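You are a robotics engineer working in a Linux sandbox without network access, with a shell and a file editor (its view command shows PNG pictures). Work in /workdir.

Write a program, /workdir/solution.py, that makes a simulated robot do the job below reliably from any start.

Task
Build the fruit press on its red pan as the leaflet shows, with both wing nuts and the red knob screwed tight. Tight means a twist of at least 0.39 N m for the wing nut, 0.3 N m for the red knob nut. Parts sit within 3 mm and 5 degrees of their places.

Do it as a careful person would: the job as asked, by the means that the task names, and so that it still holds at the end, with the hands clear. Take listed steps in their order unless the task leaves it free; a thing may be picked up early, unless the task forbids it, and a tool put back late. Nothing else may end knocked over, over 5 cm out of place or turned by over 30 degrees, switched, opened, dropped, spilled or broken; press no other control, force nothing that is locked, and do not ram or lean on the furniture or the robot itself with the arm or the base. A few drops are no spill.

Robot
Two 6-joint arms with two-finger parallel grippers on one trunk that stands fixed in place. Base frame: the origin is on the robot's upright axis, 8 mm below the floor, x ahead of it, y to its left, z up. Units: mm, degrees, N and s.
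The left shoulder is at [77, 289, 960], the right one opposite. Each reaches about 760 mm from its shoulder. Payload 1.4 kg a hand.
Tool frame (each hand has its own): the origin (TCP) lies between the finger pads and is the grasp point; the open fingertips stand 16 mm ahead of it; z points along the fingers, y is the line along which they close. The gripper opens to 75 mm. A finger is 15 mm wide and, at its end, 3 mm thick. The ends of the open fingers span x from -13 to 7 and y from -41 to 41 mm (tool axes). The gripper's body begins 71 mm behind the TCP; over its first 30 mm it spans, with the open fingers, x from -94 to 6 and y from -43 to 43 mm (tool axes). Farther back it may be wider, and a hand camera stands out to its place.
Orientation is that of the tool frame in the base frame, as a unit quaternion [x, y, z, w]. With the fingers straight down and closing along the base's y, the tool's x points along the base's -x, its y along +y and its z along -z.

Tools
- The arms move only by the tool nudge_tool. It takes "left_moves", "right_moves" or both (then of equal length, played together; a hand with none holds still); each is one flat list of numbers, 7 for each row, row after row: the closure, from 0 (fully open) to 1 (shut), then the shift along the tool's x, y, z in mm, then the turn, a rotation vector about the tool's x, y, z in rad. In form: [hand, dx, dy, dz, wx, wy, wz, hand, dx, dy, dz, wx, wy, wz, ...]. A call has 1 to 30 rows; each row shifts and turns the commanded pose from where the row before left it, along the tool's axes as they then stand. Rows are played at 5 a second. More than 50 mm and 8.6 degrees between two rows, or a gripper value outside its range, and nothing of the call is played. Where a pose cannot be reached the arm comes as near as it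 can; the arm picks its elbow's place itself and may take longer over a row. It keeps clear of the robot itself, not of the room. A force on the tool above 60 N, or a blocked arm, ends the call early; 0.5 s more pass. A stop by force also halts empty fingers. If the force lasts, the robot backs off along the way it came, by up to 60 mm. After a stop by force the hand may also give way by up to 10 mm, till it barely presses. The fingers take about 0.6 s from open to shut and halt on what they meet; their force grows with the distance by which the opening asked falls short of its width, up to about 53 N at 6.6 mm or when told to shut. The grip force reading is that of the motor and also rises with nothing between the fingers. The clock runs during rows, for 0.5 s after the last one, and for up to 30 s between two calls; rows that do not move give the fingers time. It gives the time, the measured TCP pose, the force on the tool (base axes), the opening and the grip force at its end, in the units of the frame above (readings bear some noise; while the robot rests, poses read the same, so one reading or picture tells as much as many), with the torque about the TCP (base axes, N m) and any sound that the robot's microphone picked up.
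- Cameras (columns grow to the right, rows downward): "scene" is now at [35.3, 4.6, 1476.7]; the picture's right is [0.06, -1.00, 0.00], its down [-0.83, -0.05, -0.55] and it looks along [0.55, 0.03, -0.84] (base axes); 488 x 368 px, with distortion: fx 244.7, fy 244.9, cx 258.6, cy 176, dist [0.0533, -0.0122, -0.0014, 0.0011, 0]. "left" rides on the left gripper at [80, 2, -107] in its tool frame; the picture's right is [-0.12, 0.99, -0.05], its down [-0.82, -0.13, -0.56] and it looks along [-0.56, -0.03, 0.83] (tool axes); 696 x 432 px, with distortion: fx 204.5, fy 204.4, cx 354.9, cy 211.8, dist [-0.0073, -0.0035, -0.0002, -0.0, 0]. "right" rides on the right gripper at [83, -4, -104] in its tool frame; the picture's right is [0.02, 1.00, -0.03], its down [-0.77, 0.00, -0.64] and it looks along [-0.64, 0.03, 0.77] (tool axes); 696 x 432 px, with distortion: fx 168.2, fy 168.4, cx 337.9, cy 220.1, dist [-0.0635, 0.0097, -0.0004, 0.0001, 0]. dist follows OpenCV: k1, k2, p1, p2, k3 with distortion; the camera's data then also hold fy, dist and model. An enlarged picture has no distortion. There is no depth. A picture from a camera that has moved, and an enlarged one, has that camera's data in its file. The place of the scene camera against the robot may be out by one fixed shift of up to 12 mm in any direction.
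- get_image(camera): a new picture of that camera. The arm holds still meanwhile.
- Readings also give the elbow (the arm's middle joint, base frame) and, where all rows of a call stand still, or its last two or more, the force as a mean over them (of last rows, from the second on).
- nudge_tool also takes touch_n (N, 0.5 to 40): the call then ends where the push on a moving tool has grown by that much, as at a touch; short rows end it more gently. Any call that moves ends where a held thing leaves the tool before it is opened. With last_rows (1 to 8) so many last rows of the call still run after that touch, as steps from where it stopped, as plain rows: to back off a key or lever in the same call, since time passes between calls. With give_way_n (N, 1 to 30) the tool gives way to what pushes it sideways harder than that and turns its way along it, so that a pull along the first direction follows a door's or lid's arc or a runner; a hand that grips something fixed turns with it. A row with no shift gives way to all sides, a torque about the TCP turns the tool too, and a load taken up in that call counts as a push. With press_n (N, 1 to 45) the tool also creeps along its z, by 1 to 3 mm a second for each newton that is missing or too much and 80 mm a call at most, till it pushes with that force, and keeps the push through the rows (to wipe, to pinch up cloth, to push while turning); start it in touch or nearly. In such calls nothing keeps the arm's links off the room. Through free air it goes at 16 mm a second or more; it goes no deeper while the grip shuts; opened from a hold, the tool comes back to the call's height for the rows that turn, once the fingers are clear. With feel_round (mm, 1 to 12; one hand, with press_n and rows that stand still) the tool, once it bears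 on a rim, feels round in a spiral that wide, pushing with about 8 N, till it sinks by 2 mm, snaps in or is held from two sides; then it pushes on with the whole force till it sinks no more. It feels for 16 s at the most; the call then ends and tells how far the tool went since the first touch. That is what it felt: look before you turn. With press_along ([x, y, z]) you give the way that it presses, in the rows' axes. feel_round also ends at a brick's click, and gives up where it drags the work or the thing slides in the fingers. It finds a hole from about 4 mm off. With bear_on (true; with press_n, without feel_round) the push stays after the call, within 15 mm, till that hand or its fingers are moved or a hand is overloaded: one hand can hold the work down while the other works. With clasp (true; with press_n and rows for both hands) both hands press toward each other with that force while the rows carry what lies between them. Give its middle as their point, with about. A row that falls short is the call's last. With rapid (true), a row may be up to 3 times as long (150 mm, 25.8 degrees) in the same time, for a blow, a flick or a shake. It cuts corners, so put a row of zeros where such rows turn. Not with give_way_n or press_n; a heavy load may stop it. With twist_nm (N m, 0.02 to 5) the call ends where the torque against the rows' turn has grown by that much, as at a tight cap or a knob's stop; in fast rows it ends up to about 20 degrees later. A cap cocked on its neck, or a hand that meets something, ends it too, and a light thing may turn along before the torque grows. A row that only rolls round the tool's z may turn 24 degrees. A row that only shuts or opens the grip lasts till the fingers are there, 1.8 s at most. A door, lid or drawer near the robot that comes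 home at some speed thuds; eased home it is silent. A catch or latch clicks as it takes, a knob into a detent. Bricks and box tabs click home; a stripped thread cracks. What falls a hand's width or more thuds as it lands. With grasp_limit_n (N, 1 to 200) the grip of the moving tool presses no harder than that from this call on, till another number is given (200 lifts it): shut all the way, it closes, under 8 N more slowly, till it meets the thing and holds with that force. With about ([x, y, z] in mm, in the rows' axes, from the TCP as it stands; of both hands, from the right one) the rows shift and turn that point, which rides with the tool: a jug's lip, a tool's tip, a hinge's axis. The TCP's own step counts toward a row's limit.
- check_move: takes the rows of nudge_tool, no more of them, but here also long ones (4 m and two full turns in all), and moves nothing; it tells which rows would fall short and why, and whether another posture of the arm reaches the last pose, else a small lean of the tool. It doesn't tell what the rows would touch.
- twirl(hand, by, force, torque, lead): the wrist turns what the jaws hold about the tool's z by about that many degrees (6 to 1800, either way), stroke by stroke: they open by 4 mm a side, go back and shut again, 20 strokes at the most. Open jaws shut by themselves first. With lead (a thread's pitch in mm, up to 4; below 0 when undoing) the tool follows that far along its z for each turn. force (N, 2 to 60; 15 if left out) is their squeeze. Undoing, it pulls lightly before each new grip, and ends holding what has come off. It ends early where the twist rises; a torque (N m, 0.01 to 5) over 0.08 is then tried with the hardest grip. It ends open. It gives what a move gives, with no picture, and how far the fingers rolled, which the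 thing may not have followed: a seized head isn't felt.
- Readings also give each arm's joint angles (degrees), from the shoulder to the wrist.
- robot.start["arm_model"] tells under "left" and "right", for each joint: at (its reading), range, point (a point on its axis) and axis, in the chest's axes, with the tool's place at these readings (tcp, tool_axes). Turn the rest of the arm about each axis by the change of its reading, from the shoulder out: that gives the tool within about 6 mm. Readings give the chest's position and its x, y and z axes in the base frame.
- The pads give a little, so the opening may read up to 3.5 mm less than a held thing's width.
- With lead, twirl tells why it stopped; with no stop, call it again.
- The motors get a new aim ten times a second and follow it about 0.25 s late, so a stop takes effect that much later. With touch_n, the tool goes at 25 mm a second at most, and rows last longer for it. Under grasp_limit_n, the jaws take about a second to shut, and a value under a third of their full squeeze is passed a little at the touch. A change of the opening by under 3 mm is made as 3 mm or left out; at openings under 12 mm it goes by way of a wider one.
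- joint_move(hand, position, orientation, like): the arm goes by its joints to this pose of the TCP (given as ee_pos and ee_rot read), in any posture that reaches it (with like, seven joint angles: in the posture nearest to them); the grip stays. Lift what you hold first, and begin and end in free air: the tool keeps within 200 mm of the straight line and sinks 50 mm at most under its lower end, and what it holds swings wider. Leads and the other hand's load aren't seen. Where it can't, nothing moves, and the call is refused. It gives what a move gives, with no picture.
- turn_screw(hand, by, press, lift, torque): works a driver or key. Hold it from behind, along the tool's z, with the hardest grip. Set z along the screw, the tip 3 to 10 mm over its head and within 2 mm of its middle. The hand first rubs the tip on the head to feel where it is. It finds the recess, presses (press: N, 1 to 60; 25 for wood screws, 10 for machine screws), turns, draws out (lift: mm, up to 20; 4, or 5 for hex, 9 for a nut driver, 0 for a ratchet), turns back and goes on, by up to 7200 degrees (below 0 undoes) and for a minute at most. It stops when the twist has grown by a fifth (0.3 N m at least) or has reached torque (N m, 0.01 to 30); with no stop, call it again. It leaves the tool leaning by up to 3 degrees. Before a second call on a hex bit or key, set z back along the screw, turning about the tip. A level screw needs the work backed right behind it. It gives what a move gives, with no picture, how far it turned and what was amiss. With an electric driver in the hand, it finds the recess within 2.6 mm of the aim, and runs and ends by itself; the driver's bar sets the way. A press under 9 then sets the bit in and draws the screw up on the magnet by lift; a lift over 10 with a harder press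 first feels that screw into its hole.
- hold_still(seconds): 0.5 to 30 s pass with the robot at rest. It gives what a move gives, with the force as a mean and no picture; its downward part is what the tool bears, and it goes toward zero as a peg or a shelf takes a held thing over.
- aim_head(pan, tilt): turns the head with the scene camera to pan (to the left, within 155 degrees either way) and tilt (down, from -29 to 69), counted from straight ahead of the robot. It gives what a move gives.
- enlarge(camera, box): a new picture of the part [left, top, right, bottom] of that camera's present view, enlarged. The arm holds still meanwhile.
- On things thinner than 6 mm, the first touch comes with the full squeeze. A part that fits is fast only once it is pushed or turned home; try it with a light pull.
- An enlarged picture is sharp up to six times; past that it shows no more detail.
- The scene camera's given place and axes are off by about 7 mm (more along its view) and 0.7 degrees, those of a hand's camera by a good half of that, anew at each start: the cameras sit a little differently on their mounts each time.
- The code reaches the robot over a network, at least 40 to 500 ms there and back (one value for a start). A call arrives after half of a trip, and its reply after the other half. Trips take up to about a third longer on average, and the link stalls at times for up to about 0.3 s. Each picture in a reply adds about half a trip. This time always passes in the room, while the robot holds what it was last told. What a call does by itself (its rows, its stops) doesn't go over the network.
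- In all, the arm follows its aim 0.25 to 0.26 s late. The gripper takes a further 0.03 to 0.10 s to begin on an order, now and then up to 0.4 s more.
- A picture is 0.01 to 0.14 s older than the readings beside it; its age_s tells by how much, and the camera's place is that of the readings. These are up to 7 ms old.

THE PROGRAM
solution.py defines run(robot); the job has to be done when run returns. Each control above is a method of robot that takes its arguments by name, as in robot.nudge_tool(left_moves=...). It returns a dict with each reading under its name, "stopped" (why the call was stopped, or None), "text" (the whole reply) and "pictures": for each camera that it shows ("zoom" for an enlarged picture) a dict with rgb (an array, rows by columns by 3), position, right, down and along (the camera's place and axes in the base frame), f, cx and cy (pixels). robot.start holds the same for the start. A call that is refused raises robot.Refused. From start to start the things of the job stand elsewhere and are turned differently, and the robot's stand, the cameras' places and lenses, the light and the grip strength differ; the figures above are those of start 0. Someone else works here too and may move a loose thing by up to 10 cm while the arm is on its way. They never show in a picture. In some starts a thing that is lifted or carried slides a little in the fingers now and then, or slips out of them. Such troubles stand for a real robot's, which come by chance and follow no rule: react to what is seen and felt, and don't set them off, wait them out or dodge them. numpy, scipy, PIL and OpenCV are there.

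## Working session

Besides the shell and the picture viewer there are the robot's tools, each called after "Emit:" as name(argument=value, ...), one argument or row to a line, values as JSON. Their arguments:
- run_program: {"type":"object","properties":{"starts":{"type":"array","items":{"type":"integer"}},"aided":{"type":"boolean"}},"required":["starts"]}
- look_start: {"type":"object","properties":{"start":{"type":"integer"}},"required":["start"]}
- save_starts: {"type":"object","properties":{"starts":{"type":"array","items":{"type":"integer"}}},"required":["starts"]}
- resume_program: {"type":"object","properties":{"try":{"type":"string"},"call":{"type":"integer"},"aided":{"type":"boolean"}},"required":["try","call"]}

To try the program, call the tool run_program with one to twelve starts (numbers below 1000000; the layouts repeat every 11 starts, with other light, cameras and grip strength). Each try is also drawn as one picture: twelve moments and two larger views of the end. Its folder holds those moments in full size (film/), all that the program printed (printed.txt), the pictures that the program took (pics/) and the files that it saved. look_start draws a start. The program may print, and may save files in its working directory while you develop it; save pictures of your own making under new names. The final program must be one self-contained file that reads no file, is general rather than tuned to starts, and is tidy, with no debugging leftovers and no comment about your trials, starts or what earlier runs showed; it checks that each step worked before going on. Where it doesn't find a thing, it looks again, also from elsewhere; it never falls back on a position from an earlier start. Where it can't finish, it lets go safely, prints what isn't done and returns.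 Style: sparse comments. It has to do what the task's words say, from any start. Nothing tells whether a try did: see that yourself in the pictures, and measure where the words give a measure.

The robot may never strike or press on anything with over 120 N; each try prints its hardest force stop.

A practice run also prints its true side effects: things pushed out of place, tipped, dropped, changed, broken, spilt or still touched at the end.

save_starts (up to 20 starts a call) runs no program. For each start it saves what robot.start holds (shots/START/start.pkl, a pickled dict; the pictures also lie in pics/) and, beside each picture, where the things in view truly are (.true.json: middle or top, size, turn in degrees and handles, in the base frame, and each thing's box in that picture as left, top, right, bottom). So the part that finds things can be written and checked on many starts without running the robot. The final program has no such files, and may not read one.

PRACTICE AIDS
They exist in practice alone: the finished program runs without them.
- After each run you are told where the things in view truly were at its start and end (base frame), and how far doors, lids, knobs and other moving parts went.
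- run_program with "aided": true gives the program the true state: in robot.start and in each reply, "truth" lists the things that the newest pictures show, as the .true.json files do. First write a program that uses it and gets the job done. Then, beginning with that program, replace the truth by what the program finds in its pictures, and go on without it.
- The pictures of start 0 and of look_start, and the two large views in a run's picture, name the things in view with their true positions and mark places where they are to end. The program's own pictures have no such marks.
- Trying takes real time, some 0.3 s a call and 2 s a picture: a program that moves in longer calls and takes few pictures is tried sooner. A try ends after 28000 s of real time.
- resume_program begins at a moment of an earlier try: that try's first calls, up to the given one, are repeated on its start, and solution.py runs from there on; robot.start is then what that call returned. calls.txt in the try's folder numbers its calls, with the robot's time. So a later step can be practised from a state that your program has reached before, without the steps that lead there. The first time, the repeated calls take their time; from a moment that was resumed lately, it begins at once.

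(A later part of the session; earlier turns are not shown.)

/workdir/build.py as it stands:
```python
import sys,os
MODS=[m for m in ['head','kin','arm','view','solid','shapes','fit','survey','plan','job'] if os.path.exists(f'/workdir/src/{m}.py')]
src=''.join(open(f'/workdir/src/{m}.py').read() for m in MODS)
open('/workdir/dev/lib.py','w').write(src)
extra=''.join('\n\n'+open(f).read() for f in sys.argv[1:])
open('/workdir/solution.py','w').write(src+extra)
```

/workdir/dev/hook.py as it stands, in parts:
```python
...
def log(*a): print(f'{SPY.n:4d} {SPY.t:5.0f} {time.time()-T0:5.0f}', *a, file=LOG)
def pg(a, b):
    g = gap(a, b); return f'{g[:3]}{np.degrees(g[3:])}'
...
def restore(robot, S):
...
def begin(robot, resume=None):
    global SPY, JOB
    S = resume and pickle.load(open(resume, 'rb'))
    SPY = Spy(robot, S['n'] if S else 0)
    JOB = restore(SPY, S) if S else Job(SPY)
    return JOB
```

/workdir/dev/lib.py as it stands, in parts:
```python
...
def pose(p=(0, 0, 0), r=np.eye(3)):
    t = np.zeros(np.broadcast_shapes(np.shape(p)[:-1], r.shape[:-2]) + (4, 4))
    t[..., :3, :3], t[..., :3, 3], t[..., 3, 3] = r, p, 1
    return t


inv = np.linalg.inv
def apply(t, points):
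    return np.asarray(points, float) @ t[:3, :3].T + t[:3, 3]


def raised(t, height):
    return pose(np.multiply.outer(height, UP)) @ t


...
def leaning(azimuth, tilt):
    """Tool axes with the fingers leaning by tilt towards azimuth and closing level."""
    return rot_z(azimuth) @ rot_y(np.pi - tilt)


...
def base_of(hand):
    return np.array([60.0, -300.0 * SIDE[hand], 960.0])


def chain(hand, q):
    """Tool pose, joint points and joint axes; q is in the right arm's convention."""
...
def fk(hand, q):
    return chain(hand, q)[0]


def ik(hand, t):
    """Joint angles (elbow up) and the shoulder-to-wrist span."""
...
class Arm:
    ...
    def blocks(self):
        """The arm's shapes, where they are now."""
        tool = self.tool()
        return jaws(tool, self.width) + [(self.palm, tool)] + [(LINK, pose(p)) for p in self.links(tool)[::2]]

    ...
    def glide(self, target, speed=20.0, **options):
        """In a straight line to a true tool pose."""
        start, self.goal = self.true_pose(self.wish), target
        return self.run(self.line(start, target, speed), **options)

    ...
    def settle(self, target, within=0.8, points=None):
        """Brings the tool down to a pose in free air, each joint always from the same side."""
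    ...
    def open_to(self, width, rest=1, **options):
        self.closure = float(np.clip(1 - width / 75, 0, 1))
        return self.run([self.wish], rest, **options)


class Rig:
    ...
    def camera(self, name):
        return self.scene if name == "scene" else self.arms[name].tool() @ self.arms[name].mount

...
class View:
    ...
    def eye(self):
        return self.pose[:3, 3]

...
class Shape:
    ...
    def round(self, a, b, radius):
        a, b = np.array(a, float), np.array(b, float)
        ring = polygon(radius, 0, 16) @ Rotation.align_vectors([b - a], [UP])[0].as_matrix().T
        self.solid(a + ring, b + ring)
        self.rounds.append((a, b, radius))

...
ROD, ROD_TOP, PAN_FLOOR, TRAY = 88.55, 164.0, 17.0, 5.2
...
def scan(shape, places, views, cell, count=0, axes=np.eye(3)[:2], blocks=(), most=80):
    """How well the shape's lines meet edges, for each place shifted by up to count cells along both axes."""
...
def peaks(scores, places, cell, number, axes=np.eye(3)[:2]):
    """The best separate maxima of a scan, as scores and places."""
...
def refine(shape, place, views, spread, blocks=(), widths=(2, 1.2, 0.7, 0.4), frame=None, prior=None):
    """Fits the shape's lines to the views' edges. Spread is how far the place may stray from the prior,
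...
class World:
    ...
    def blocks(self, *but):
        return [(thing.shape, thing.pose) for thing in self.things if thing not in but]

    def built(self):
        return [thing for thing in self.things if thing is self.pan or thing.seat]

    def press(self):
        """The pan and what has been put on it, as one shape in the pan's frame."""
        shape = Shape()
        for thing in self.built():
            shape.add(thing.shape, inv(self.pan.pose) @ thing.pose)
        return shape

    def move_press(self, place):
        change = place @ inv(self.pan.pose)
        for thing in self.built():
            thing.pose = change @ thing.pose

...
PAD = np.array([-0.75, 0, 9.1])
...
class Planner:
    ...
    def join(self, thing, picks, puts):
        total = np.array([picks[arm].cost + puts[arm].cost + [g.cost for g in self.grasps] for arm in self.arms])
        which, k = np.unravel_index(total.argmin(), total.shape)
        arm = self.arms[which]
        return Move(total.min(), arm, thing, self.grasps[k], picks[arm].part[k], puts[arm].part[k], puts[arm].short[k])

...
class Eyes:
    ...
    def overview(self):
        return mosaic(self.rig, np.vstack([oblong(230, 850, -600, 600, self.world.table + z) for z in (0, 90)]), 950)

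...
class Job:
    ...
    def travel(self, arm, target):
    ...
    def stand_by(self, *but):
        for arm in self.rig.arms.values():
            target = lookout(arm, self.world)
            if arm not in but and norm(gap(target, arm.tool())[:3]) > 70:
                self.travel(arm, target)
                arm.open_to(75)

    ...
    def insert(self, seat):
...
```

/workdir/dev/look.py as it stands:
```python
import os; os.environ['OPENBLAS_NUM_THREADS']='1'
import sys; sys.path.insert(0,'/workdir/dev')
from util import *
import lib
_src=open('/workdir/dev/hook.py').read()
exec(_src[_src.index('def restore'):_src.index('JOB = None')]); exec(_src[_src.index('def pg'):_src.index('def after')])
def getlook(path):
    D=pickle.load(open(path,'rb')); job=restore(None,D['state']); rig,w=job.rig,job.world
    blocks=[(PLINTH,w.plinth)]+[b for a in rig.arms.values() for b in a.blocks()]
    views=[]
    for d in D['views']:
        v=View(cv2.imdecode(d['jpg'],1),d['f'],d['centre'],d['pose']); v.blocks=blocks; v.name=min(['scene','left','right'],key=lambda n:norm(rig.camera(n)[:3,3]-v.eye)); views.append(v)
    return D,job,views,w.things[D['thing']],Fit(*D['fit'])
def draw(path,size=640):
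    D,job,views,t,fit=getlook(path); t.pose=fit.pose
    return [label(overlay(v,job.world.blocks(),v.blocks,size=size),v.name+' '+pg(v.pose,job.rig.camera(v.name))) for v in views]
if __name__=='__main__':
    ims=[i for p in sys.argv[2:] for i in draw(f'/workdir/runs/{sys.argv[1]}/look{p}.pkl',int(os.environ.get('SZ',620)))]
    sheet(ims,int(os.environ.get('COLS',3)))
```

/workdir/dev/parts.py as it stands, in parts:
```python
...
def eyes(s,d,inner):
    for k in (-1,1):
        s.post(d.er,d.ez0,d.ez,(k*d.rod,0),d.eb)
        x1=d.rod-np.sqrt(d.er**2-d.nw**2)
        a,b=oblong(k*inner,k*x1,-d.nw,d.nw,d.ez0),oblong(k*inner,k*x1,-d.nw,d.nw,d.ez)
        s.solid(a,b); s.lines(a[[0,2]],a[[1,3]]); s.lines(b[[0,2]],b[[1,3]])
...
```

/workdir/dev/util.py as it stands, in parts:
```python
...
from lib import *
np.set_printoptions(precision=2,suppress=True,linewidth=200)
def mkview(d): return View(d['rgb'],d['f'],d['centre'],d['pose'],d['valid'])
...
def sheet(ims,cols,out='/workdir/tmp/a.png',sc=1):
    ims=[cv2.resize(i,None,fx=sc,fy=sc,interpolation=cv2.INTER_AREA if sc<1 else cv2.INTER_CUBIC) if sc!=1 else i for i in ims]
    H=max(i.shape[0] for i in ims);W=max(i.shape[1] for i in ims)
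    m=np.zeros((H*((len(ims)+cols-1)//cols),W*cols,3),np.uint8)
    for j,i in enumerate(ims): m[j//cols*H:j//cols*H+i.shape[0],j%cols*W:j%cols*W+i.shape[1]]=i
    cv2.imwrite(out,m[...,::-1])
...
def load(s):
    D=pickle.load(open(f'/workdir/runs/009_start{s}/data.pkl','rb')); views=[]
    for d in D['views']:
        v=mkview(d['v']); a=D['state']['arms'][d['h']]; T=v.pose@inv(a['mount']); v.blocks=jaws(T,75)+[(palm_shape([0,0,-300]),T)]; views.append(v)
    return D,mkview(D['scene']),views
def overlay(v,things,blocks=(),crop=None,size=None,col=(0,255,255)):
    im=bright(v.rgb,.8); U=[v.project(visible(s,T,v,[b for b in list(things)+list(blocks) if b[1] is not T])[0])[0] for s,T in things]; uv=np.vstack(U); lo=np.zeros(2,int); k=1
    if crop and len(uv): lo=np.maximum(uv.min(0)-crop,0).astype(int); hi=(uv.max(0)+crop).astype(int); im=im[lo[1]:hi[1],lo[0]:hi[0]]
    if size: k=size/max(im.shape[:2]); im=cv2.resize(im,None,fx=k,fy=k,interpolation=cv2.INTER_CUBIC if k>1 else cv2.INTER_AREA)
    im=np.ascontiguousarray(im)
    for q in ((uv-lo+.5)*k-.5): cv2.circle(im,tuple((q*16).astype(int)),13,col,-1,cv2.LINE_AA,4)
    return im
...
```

View /workdir/tmp/a.png

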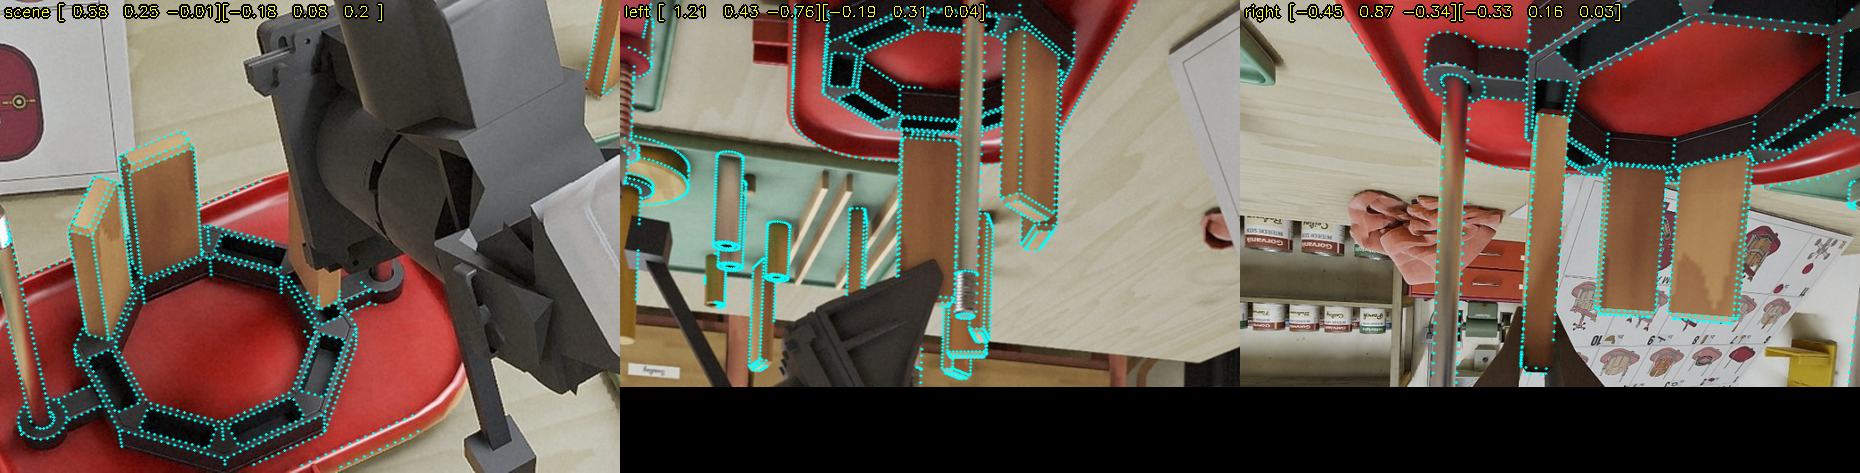

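```bash
cd /workdir && SZ=640 python3 dev/look.py 014_start0 75_hand 84_hand 98_seat
```

```text
(no output)
```

View /workdir/tmp/a.png

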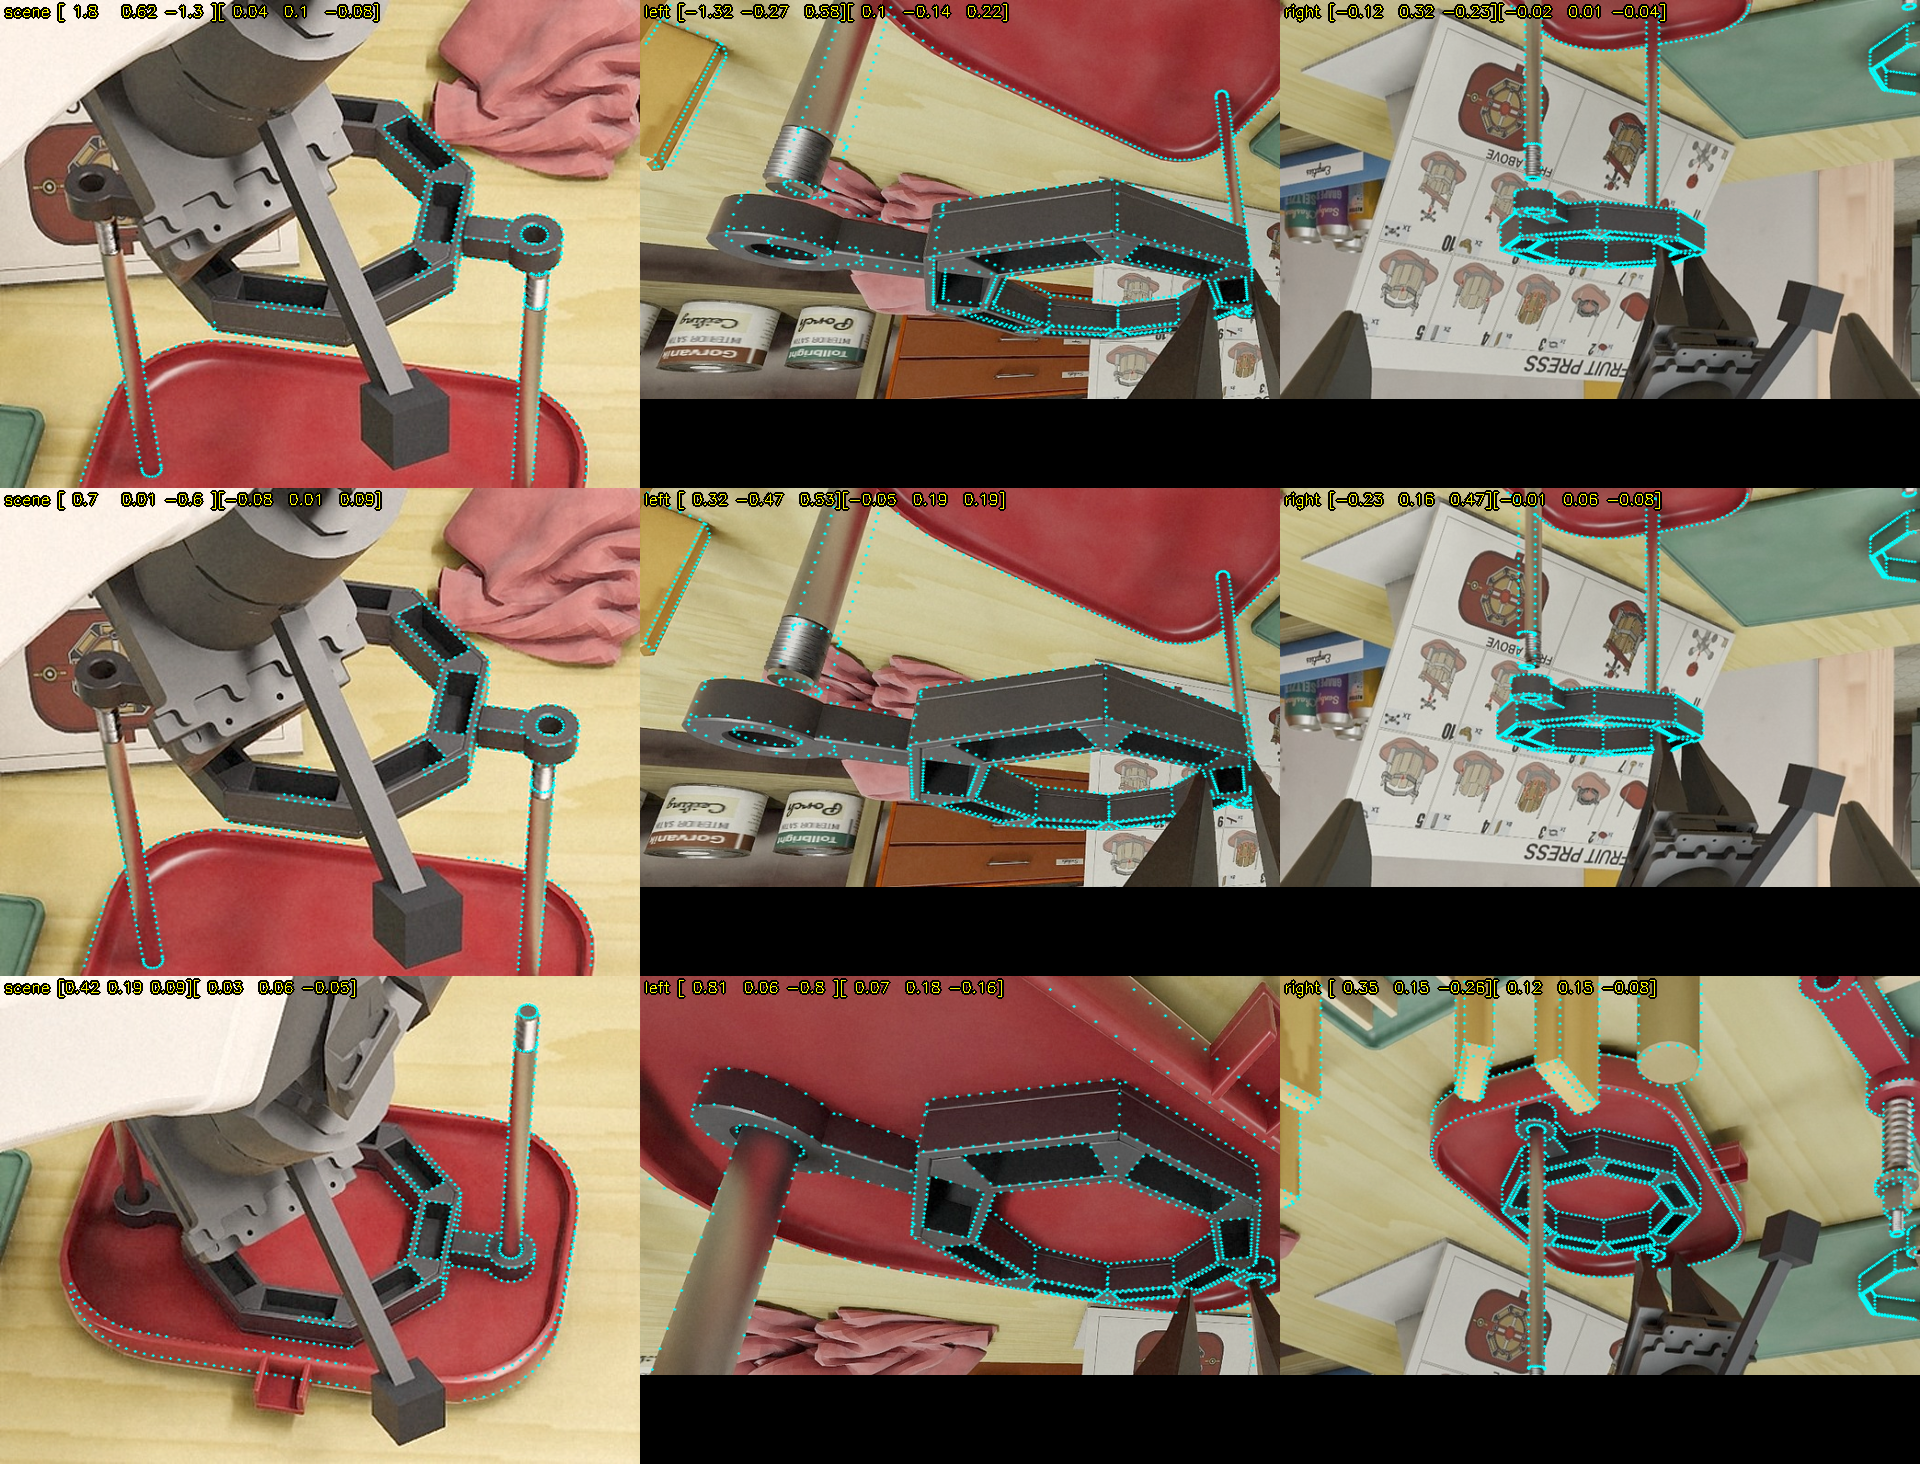

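```bash
cd /workdir && cat > tmp/a.py <<'EOF'
import sys; sys.path.insert(0,'/workdir/dev')
from look import *
D,job,views,t,fit=getlook('runs/014_start0/look110_hand.pkl')
for x in D['truth'][:4]: print(x)
print([ (v.name,v.rgb.shape,round(v.f)) for v in views])
EOF
python3 tmp/a.py; head -c 1500 runs/014_start0/calls.txt | tail -c 500; ls runs/014_start0/pics | tail -3
```

```text
{'name': 'press pan', 'centre': [570.0, 83.0, 839.0], 'size': [233.0, 176.0, 181.0], 'yaw': -96.0, 'tilt': 0, 'foot_top_z': [748.0, 929.0]}
{'name': 'foot ring', 'centre': [580.0, 81.0, 773.0], 'size': [200.0, 122.0, 17.0], 'yaw': -96.0, 'tilt': 0, 'foot_top_z': [765.0, 782.0]}
{'name': 'oak stave', 'centre': [612.0, 42.0, 832.0], 'size': [32.0, 11.0, 93.0], 'yaw': -142.0, 'tilt': 1, 'foot_top_z': [786.0, 879.0]}
{'name': 'oak stave', 'centre': [573.0, -178.0, 800.0], 'size': [32.0, 11.0, 93.0], 'yaw': -81.0, 'tilt': 0, 'foot_top_z': [753.0, 846.0]}
[('scene', (372, 488, 3), 1440), ('left', (434, 696, 3), 482), ('right', (434, 696, 3), 946)]
 s enlarge
51 91.6 s enlarge
52 91.7 s enlarge
53 91.7 s enlarge
54 91.8 s enlarge
55 91.9 s enlarge
56 92.0 s enlarge
57 127.4 s nudge_tool
58 128.3 s nudge_tool
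59 129.7 s nudge_tool
60 133.9 s nudge_tool
61 133.9 s enlarge
62 134.0 s enlarge
63 136.0 s nudge_tool
64 137.8 s nudge_tool
65 139.3 s nudge_tool
66 143.7 s nudge_tool
67 143.7 s enlarge
68 143.8 s enlarge
69 143.9 s enlarge
70 146.3 s nudge_tool
71 148.0 s nudge_tool
72 149.8 s nudge_tool
73 149.8 s enlarge
74 149.9 s enlarge
75 150152_zoom.png
153_zoom.json
153_zoom.png
```

```bash
cd /workdir && cat > tmp/a.py <<'EOF'
import sys; sys.path.insert(0,'/workdir/dev')
from look import *
for p in ['runs/014_start0/look110_hand.pkl','runs/014_start2/look100_hand.pkl']:
    D,job,views,t,fit=getlook(p); g=job.move.grasp.tool; print(g[:3,1],g[:3,3])
job=restore(None,pickle.load(open('runs/014_start0/state132.pkl','rb'))); g=job.move.grasp.tool; print(g[:3,1],g[:3,3],job.move.arm.width)
EOF
python3 tmp/a.py; SZ=640 python3 dev/look.py 014_start0 110_hand 129_stand
```

```text
[-1.  0.  0.] [-0.   -6.97 86.92]
[-1.  0.  0.] [-0.   -4.18 89.3 ]
[-0.83 -0.56  0.  ] [ 4.29 -6.36 93.88] 10.0
```

View /workdir/tmp/a.png

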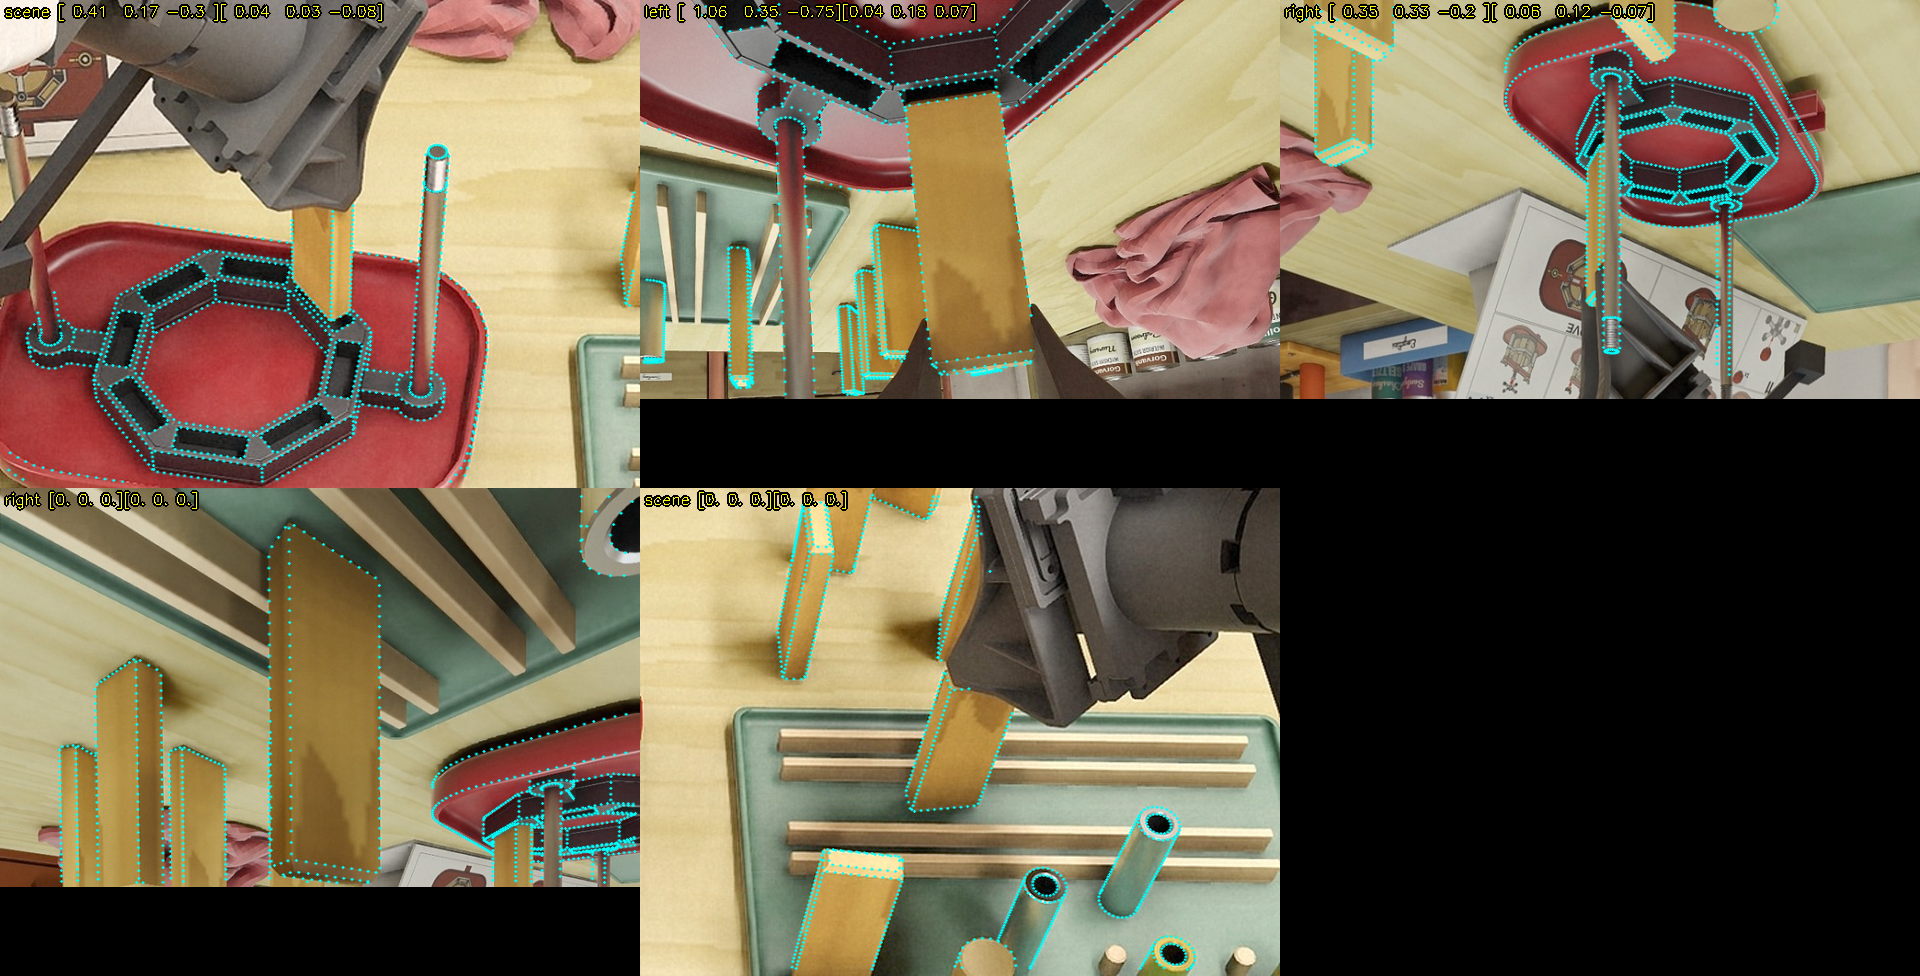

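```bash
cd /workdir && cat > tmp/a.py <<'EOF'
import sys,glob; sys.path.insert(0,'/workdir/dev')
from look import *
ims=[]
for run,first in ('014_start0',56),('014_start2',60):
  pan=pickle.load(open(f'runs/{run}/state{first}.pkl','rb'))['things'][0][1]
  for p in sorted(glob.glob(f'runs/{run}/look*_[hs][ae][na]*.pkl'),key=lambda p:int(p.split('look')[1].split('_')[0]))[:9]:
    D,job,views,t,fit=getlook(p); w=job.world; w.move_press(pan); press=w.press(); blocks=w.blocks(*w.built()); out=[]
    for v in views:
        v.pose=job.rig.camera(v.name); ax=v.pose[:3,:2].T
        start=peaks(scan(press,[pan],[v],1.0,7,ax,blocks,150),[pan],1.0,1,ax)[0][1]
        f=refine(press,start,[v],[2]*3+[0.008]*3,blocks,(2,1.2,0.7,0.4),v.pose,pan)
        T=pan@inv(f.pose)@v.pose; at=t.at
        out.append(f'{v.name[0]} q{f.quality:.2f} {pg(T,v.pose)} {apply(T@inv(v.pose),at)-at}'); v.pose=T
        if 'look75' in p or 'look84' in p: ims.append(overlay(v,w.blocks(t),v.blocks,size=600))
    print(p[-16:],' | '.join(out))
sheet(ims,3)
EOF
sed -i 's/precision=2/precision=1/' dev/util.py; python3 tmp/a.py
```

```text
/look69_hand.pkl s q0.83 [ 3.6  0.2 -0.7][ 0.1  0.2 -0.1] [ 1.7  0.2 -2.6] | l q0.82 [ 1.1 -0.2  0. ][ 0.1  0.6 -0.2] [ 0.6 -0.6 -1.3] | r q0.68 [-1.   0.1  2.2][-0.1  0.2 -0.2] [-0.2 -0.8  0.4]
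/look75_hand.pkl s q0.85 [ 3.9  0.4 -0.6][ 0.1  0.2 -0.1] [ 1.8  0.3 -2.8] | l q0.58 [-0.7  0.8 -0.3][ 0.3  0.3 -0.2] [-0.9  0.6 -0.8] | r q0.73 [ 0.1  0.7 -0.3][-0.  0. -0.] [ 0.4  0.4 -0.6]
/look84_hand.pkl s q0.85 [ 4.1  0.2 -0.2][ 0.   0.3 -0. ] [ 1.7  0.2 -2.7] | l q0.70 [ 1.  -0.6 -0. ][-0.1  0.1  0.5] [ 0.6  0.4 -0.3] | r q0.74 [ 0.2  0.6 -0.3][-0.  0. -0.] [ 0.4  0.4 -0.6]
/look98_seat.pkl s q0.69 [ 1.8 -1.1  1.7][0.  0.2 0.1] [-1.2  0.6 -0.5] | l q0.60 [ 0.4  0.2 -3.1][-0.2 -0.3 -0. ] [ 0.9 -0.  -2.5] | r q0.63 [2.4 0.  0.4][0.2 0.5 0. ] [-0.3  1.3 -0.3]
look110_hand.pkl s q0.80 [ 0.1 -4.2  0.4][-0.1  0.1  0.6] [-1.1  0.7 -0.5] | l q0.75 [-0.9  0.5 -0.9][-0.1  0.3  0.8] [-0.   1.5 -1.2] | r q0.63 [ 4.8 -1.8 -0.1][0.1 0.3 0.5] [-0.3  1.5 -0.8]
look114_hand.pkl s q0.81 [ 0.9 -4.4 -0.3][-0.1  0.1  0.6] [-0.4  1.  -1.1] | l q0.75 [-0.9  0.4 -1.2][-0.2  0.3  0.7] [-0.1  1.1 -1.2] | r q0.60 [ 3.5 -0.8 -0.3][0.1 0.3 0.3] [-0.2  1.5 -0.9]
look123_seat.pkl s q0.80 [ 0.9 -4.3 -0. ][-0.1  0.1  0.6] [-0.5  1.  -0.9] | l q0.73 [-1.1  0.3 -1.4][-0.2  0.3  0.7] [-0.5  0.9 -1.5] | r q0.59 [ 3.4 -0.5  0.1][0.1 0.4 0.2] [-0.3  1.5 -1. ]
/look74_hand.pkl s q0.73 [-0.1  2.3 -3. ][ 0.1 -0.2 -0.3] [ 1.8  0.2 -1. ] | l q0.71 [0.2 0.  0.3][ 0.  -0.   0.1] [0.8 0.3 0.1] | r q0.61 [-0.7  1.4  0.6][-0.2  0.3  0. ] [-1.   1.2 -0.3]
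/look88_seat.pkl s q0.75 [2.8 4.4 0.8][-0.3  0.2 -0.1] [ 0.2 -0.4 -0.4] | l q0.66 [ 2.7  3.  -2.9][-0.5  0.4 -0.1] [-0.5  0.1 -0.1] | r q0.67 [-1.7  1.6 -0.8][ 0.1 -0.  -0.4] [-1.1  1.2 -0.6]
look100_hand.pkl s q0.80 [ 4.4  2.6 -0.2][-0.3  0.3  0.1] [ 1.1  0.  -2.4] | l q0.65 [ 1.1  1.2 -1.1][-0.3  0.4  0.1] [ 0.2  0.5 -0.6] | r q0.87 [ 0.8 -0.7 -1.2][-0.   0.4  0.2] [-0.5 -0.4 -2. ]
look108_seat.pkl s q0.78 [ 4.4  3.  -0.2][-0.3  0.3  0.1] [ 1.1 -0.2 -2.4] | l q0.63 [ 1.1  1.  -1.5][-0.3  0.4  0.1] [ 0.3  0.2 -0.9] | r q0.85 [ 1.3 -0.7 -0.8][-0.1  0.5  0.1] [-0.5 -0.8 -1.8]
look119_hand.pkl s q0.79 [ 2.7  2.4 -0.3][-0.3  0.2  0.1] [ 0.7  0.  -1.6] | l q0.61 [ 1.   1.3 -1.4][-0.3  0.4  0.1] [ 0.2  0.5 -0.6] | r q0.71 [ 0.7  0.8 -0.7][-0.4  0.5  0.1] [-0.5  0.  -1.3]
look130_seat.pkl s q0.78 [ 2.4  1.6 -0.6][-0.2  0.1  0.1] [ 0.8 -0.2 -1.7] | l q0.59 [ 1.2  1.5 -1. ][-0.3  0.4  0.1] [ 0.   0.5 -0.5] | r q0.69 [ 0.5  1.  -0.7][-0.4  0.4  0.1] [-0.7  0.1 -1.2]
look142_hand.pkl s q0.78 [2.5 1.4 0.7][-0.2  0.2  0.1] [ 0.5 -0.  -0.4] | l q0.63 [ 1.6  1.2 -1.2][-0.2  0.3  0. ] [0.3 0.1 0. ] | r q0.63 [-0.6  2.5  0.2][-0.5  0.2  0.1] [-0.9  2.1 -0.6]
look146_hand.pkl s q0.77 [2.4 1.3 0.7][-0.2  0.2  0.1] [ 0.4  0.  -0.4] | l q0.63 [ 1.6  1.4 -1.4][-0.3  0.3 -0. ] [0.3 0.2 0.1] | r q0.61 [-0.2  1.2  0.3][-0.5  0.2 -0.1] [-0.3  0.4 -0.5]
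look152_hand.pkl s q0.77 [2.9 2.  0.8][-0.3  0.2  0.1] [ 0.3 -0.3 -0.6] | l q0.67 [ 2.4  1.1 -1.8][-0.3  0.3 -0.1] [ 0.1 -0.6 -0.1] | r q0.62 [-0.5  1.2  0.1][-0.5  0.2 -0. ] [-0.7  0.6 -0.7]
```

View /workdir/tmp/a.png

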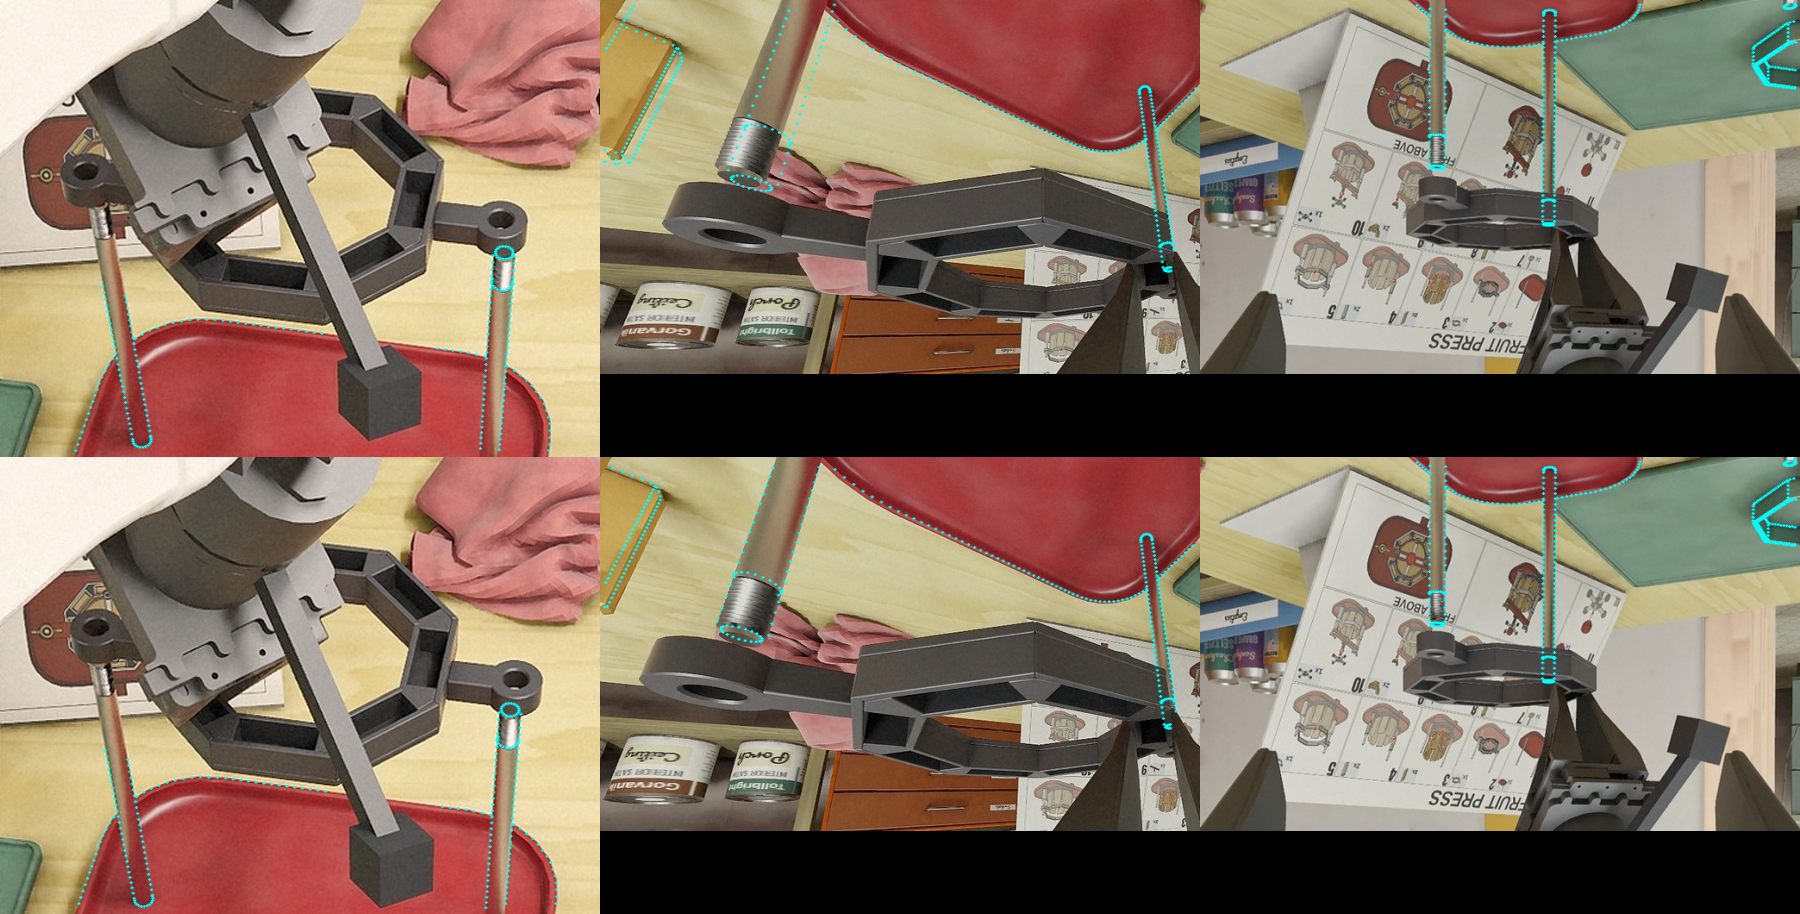

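```bash
cd /workdir && cat > tmp/t9.py <<'EOF'
def run(robot):
    job=begin(robot,'/workdir/runs/014_start2/state130.pkl'); w=job.world; R=[]
    try:
        arm=job.rig.arms['right']; job.stand_by(arm)
        rod=min([apply(w.pan.pose,[x*w.size,0,140]) for x in (-ROD,ROD)],key=lambda p:p[1])
        d=rod-base_of('right'); axes=leaning(np.arctan2(d[1],d[0]),np.radians(40)); T=pose(rod-axes@PAD,axes)
        arm.open_to(30); job.travel(arm,raised(T,50)); arm.settle(raised(T,40)); arm.glide(T,10); arm.open_to(0,3)
        q0=arm.wish
        for j in range(6):
            for a in (1,2.5,4,2,0,-2,-4,-2,0):
                arm.run([q0+np.eye(6)[j]*np.radians(a)*(1 if j<3 else 2)],3)
                R.append((j,a,arm.aim,arm.q,arm.force,arm.torque))
        arm.open_to(30,3); arm.glide(raised(T,50)); job.eyes.overview()
    except Exception as e:
        log(traceback.format_exc()); print(repr(e))
    pickle.dump(R,open('R.pkl','wb'))
EOF
python3 build.py dev/hook.py tmp/t9.py
```

```text
(no output)
```

Emit:
resume_program(
  try="014_start2",
  call=130,
  aided=true,
)

```text
start 2: the program ran to its end; ended at 344 s after 73 calls; force stops 0; side effects: none; picture: runs/015_start2/film.png
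truly, at the start (base frame, mm): press pan middle [496.0, -108.0, 824.0], turned -77.0 degrees; foot ring middle [344.0, 139.0, 746.0], turned 85.0 degrees; oak stave middle [543.0, -373.0, 784.0], turned -70.0 degrees; oak stave middle [422.0, -390.0, 784.0], turned 102.0 degrees; oak stave middle [478.0, -370.0, 784.0], turned 29.0 degrees; oak stave middle [500.0, -514.0, 784.0], turned 85.0 degrees; oak stave middle [655.0, -417.0, 779.0], turned 28.0 degrees; oak stave middle [639.0, -356.0, 779.0], turned 123.0 degrees; oak stave middle [644.0, -535.0, 779.0], turned 29.0 degrees; oak stave middle [674.0, -484.0, 779.0], turned 143.0 degrees; long sleeve middle [442.0, -355.0, 768.0], turned -18.0 degrees; short sleeve middle [492.0, -421.0, 758.0], turned 5.0 degrees; long sleeve middle [431.0, -312.0, 768.0], turned 76.0 degrees; short sleeve middle [458.0, -520.0, 758.0], turned 92.0 degrees; top hoop middle [517.0, 145.0, 746.0], turned 74.0 degrees; press plate middle [365.0, -344.0, 800.0], turned -75.0 degrees
truly, at the end (base frame, mm): press pan middle [494.0, -110.0, 824.0], turned -79.0 degrees; foot ring middle [503.0, -108.0, 758.0], turned 101.0 degrees; oak stave middle [543.0, -373.0, 784.0], turned -70.0 degrees; oak stave middle [555.0, -98.0, 800.0], turned 101.0 degrees; oak stave middle [533.0, -64.0, 800.0], turned -34.0 degrees; oak stave middle [500.0, -514.0, 784.0], turned 85.0 degrees; oak stave middle [655.0, -417.0, 779.0], turned 28.0 degrees; oak stave middle [639.0, -356.0, 779.0], turned 123.0 degrees; oak stave middle [644.0, -535.0, 779.0], turned 29.0 degrees; oak stave middle [674.0, -484.0, 779.0], turned 143.0 degrees; long sleeve middle [442.0, -355.0, 768.0], turned -18.0 degrees; short sleeve middle [492.0, -421.0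, 758.0], turned 5.0 degrees; long sleeve middle [431.0, -312.0, 768.0], turned 76.0 degrees; short sleeve middle [458.0, -520.0, 758.0], turned 92.0 degrees; top hoop middle [517.0, 145.0, 746.0], turned 74.0 degrees; press plate middle [365.0, -344.0, 800.0], turned -75.0 degrees
```

```bash
cd /workdir && cat runs/015_start2/log.txt; cat > tmp/a.py <<'EOF'
import sys,glob; sys.path.insert(0,'/workdir/dev')
from look import *
R=pickle.load(open('runs/015_start2/R.pkl','rb')); L=[];T=[]
T0=fk('right',R[0][3])
for j,a,aim,q,f,m in R:
    tool,P,A=chain('right',q); J=np.vstack([np.cross(A,(tool[:3,3]-P)/1000).T,A.T]); tau=J.T@np.r_[f,m]; lag=ik('right',aim)[0]-q
    L.append(lag);T.append(tau)
    if abs(a)==4 or a==0: print(j,a,'lag',np.degrees(lag),'tau',tau,'F',f,'d',pg(tool,T0))
L=np.array(L);T=np.array(T)
for j in range(6):
    c=np.polyfit(L[:,j],T[:,j],1); print(j,c[0].round(1),c[1].round(2),np.std(T[:,j]-np.polyval(c,L[:,j])).round(3))
EOF
python3 tmp/a.py
```

```text
0 4 lag [ 2.9  0.3  0.2 -0.2 -2.7 -0.8] tau [-3.7 -0.2 -0.4 -0.2  0.6  0.2] F [ 3.  -7.2  0.3] d [-0.5  2.2  0.6][-1.3 -0.5 -0.9]
0 0 lag [-0.3  0.3  0.2 -0.2 -1.2 -0.9] tau [-0.4 -1.  -0.4  0.   0.1  0.1] F [-1.1 -1.   2.3] d [ 0.7 -3.1 -0.1][-0.1 -0.1 -1.3]
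0 -4 lag [-2.5  0.2  0.1 -0.1  2.3  0.7] tau [ 3.6 -0.  -0.3 -0.1 -0.6 -0.1] F [-0.5  7.7  0.2] d [ 2.  -8.8 -0.8][1.6 0.4 0.3]
0 0 lag [ 0.5  0.2  0.2 -0.2  0.9  1.1] tau [ 0.  -0.5  0.1  0.2 -0.1 -0.1] F [-2.1 -0.6  1.2] d [ 0.6 -1.2 -0.3][0.2 0.1 1.2]
1 4 lag [ 0.3  3.8  0.8 -0.8  0.4  0.7] tau [-0.4 -4.3 -1.   0.4  0.1 -0.1] F [-8.5 -3.1  9.8] d [ 0.7 -0.8 -1.6][0.  0.5 0.8]
1 0 lag [ 0.2 -0.2  0.2 -0.2  0.2  0.4] tau [ 0.   0.7  0.3 -0.  -0.  -0. ] F [ 1.1  0.2 -1.7] d [ 0.5 -1.1  0.1][ 0.1 -0.1  0.4]
1 -4 lag [ 0.2 -3.  -1.3  0.2 -0.5 -0.5] tau [-0.2  3.2  1.3 -0.  -0.   0.1] F [ 4.3  0.6 -7.7] d [-4.4 -3.6  1.2][ 0.1 -0.2 -0.6]
1 0 lag [ 0.2  0.9 -0.3 -1.  -0.5 -0.4] tau [-0.7 -1.5 -0.3  0.3  0.1  0. ] F [-2.9 -2.3  3.8] d [-4.6 -3.6 -0.3][-0.1  0.7 -0.6]
2 4 lag [ 0.2  1.4  2.2  0.7 -0.5 -0.2] tau [-0.5 -2.8 -2.1 -0.6  0.2  0. ] F [ 0.2 -1.   6.5] d [-5.3 -3.7 -1.2][ 0.  -0.1 -0.4]
2 0 lag [ 0.2  0.8 -0.4 -1.2 -0.4 -0.2] tau [-0.6 -0.6  0.7  0.7  0.1  0.1] F [-4.  -2.2  2. ] d [-4.4 -3.6 -0.1][-0.2  0.8 -0.4]
2 -4 lag [ 0.2 -0.6 -1.3 -4.2 -0.5 -0.3] tau [-0.7  1.   2.1  1.1  0.1  0.1] F [-5.1 -2.6 -2.2] d [-0.9 -2.7  1.9][-0.5  2.  -0.5]
2 0 lag [ 0.3  0.4  0.7 -2.4 -0.3 -0.2] tau [-0.2 -0.3 -0.2  0.   0.1  0.1] F [ 0.  -0.3  1. ] d [-4.4 -3.7 -0.1][-0.3  1.4 -0.4]
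3 4 lag [ 0.3  0.5  0.5  5.8 -0.4 -0.2] tau [-0.5 -0.5 -1.3 -0.8  0.1  0.1] F [ 3.5 -0.1  0.7] d [-5.6 -3.8 -0.4][-0.3  1.6 -0.4]
3 0 lag [ 0.2  0.6  0.4 -1.9 -0.5 -0.2] tau [-0.2 -1.1 -0.5  0.1  0.   0.1] F [-1.4 -0.8  2.8] d [-4.3 -3.5 -0.1][-0.3  1.1 -0.4]
3 -4 lag [ 0.3  0.8 -0.4 -8.6 -0.5 -0.2] tau [-0.3 -1.6  1.4  1.6  0.   0. ] F [-9.7 -2.9  5.1] d [-3.  -3.5  0.2][-0.1  0.3 -0.4]
3 0 lag [ 0.3  0.9 -0.4 -0.6 -0.2 -0.2] tau [-0.3 -1.4 -0.2  0.3  0.   0. ] F [-3.1 -1.3  3.5] d [-4.4 -3.8 -0.4][-0.   0.6 -0.4]
4 4 lag [-0.3  0.6  0.2 -1.5  5.2 -1.7] tau [ 0.5 -0.6 -0.3  0.1 -0.9  0.4] F [-0.7  0.5  2. ] d [-4.  -6.  -0.1][-1.5  0.7 -2.7]
4 0 lag [ 0.1  0.6  0.2 -1.3 -1.3 -1.3] tau [-0.6 -1.5 -0.7 -0.   0.1  0.1] F [-1.6 -1.6  3.6] d [-4.1 -3.7 -0.1][-0.3  0.9 -1.6]
4 -4 lag [ 0.9  0.7  0.1 -1.1 -5.9  1.3] tau [-1.  -0.1 -0.2 -0.   0.9 -0.3] F [ 0.9 -1.7  0.5] d [-4.2 -2.3 -0.4][0.9 1.2 1.7]
4 0 lag [ 0.4  0.6  0.1 -1.1  0.6  0.7] tau [-0.5 -0.8 -0.2  0.1  0.  -0.1] F [-1.2 -1.6  1.9] d [-3.9 -3.6 -0.4][-0.4  0.9  0.5]
5 4 lag [ 0.   0.7  0.  -1.1 -1.9  3.8] tau [ 0.1 -1.1 -0.4  0.1  0.5 -0.6] F [-1.9 -0.5  2.7] d [-4.  -3.8 -0.3][ 1.1  0.9 -4.9]
5 0 lag [-0.1  0.7  0.  -1.  -1.4 -1.9] tau [-0.6 -1.4 -0.8 -0.1  0.1  0.2] F [-0.8 -1.   3.3] d [-3.9 -3.8 -0.3][-0.3  0.7 -2.3]
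5 -4 lag [ 0.4  0.7 -0.1 -0.8  1.3 -3.6] tau [-0.3 -1.1 -0.2  0.1 -0.4  0.6] F [-2.6 -1.   2.5] d [-3.7 -4.2 -0.4][-2.   0.5  3.9]
5 0 lag [ 0.4  0.6  0.2 -1.2  0.5  1.1] tau [-0.2 -0.9 -0.3  0.1 -0.1 -0.1] F [-1.3 -1.2  2.2] d [-3.7 -3.6 -0.2][-0.3  0.9  0.4]
0 -74.9 -0.06 0.327
1 -68.5 -0.1 0.47
2 -60.0 -0.0 0.446
3 -10.4 -0.03 0.23
4 -8.9 0.05 0.125
5 -8.8 0.0 0.061
```

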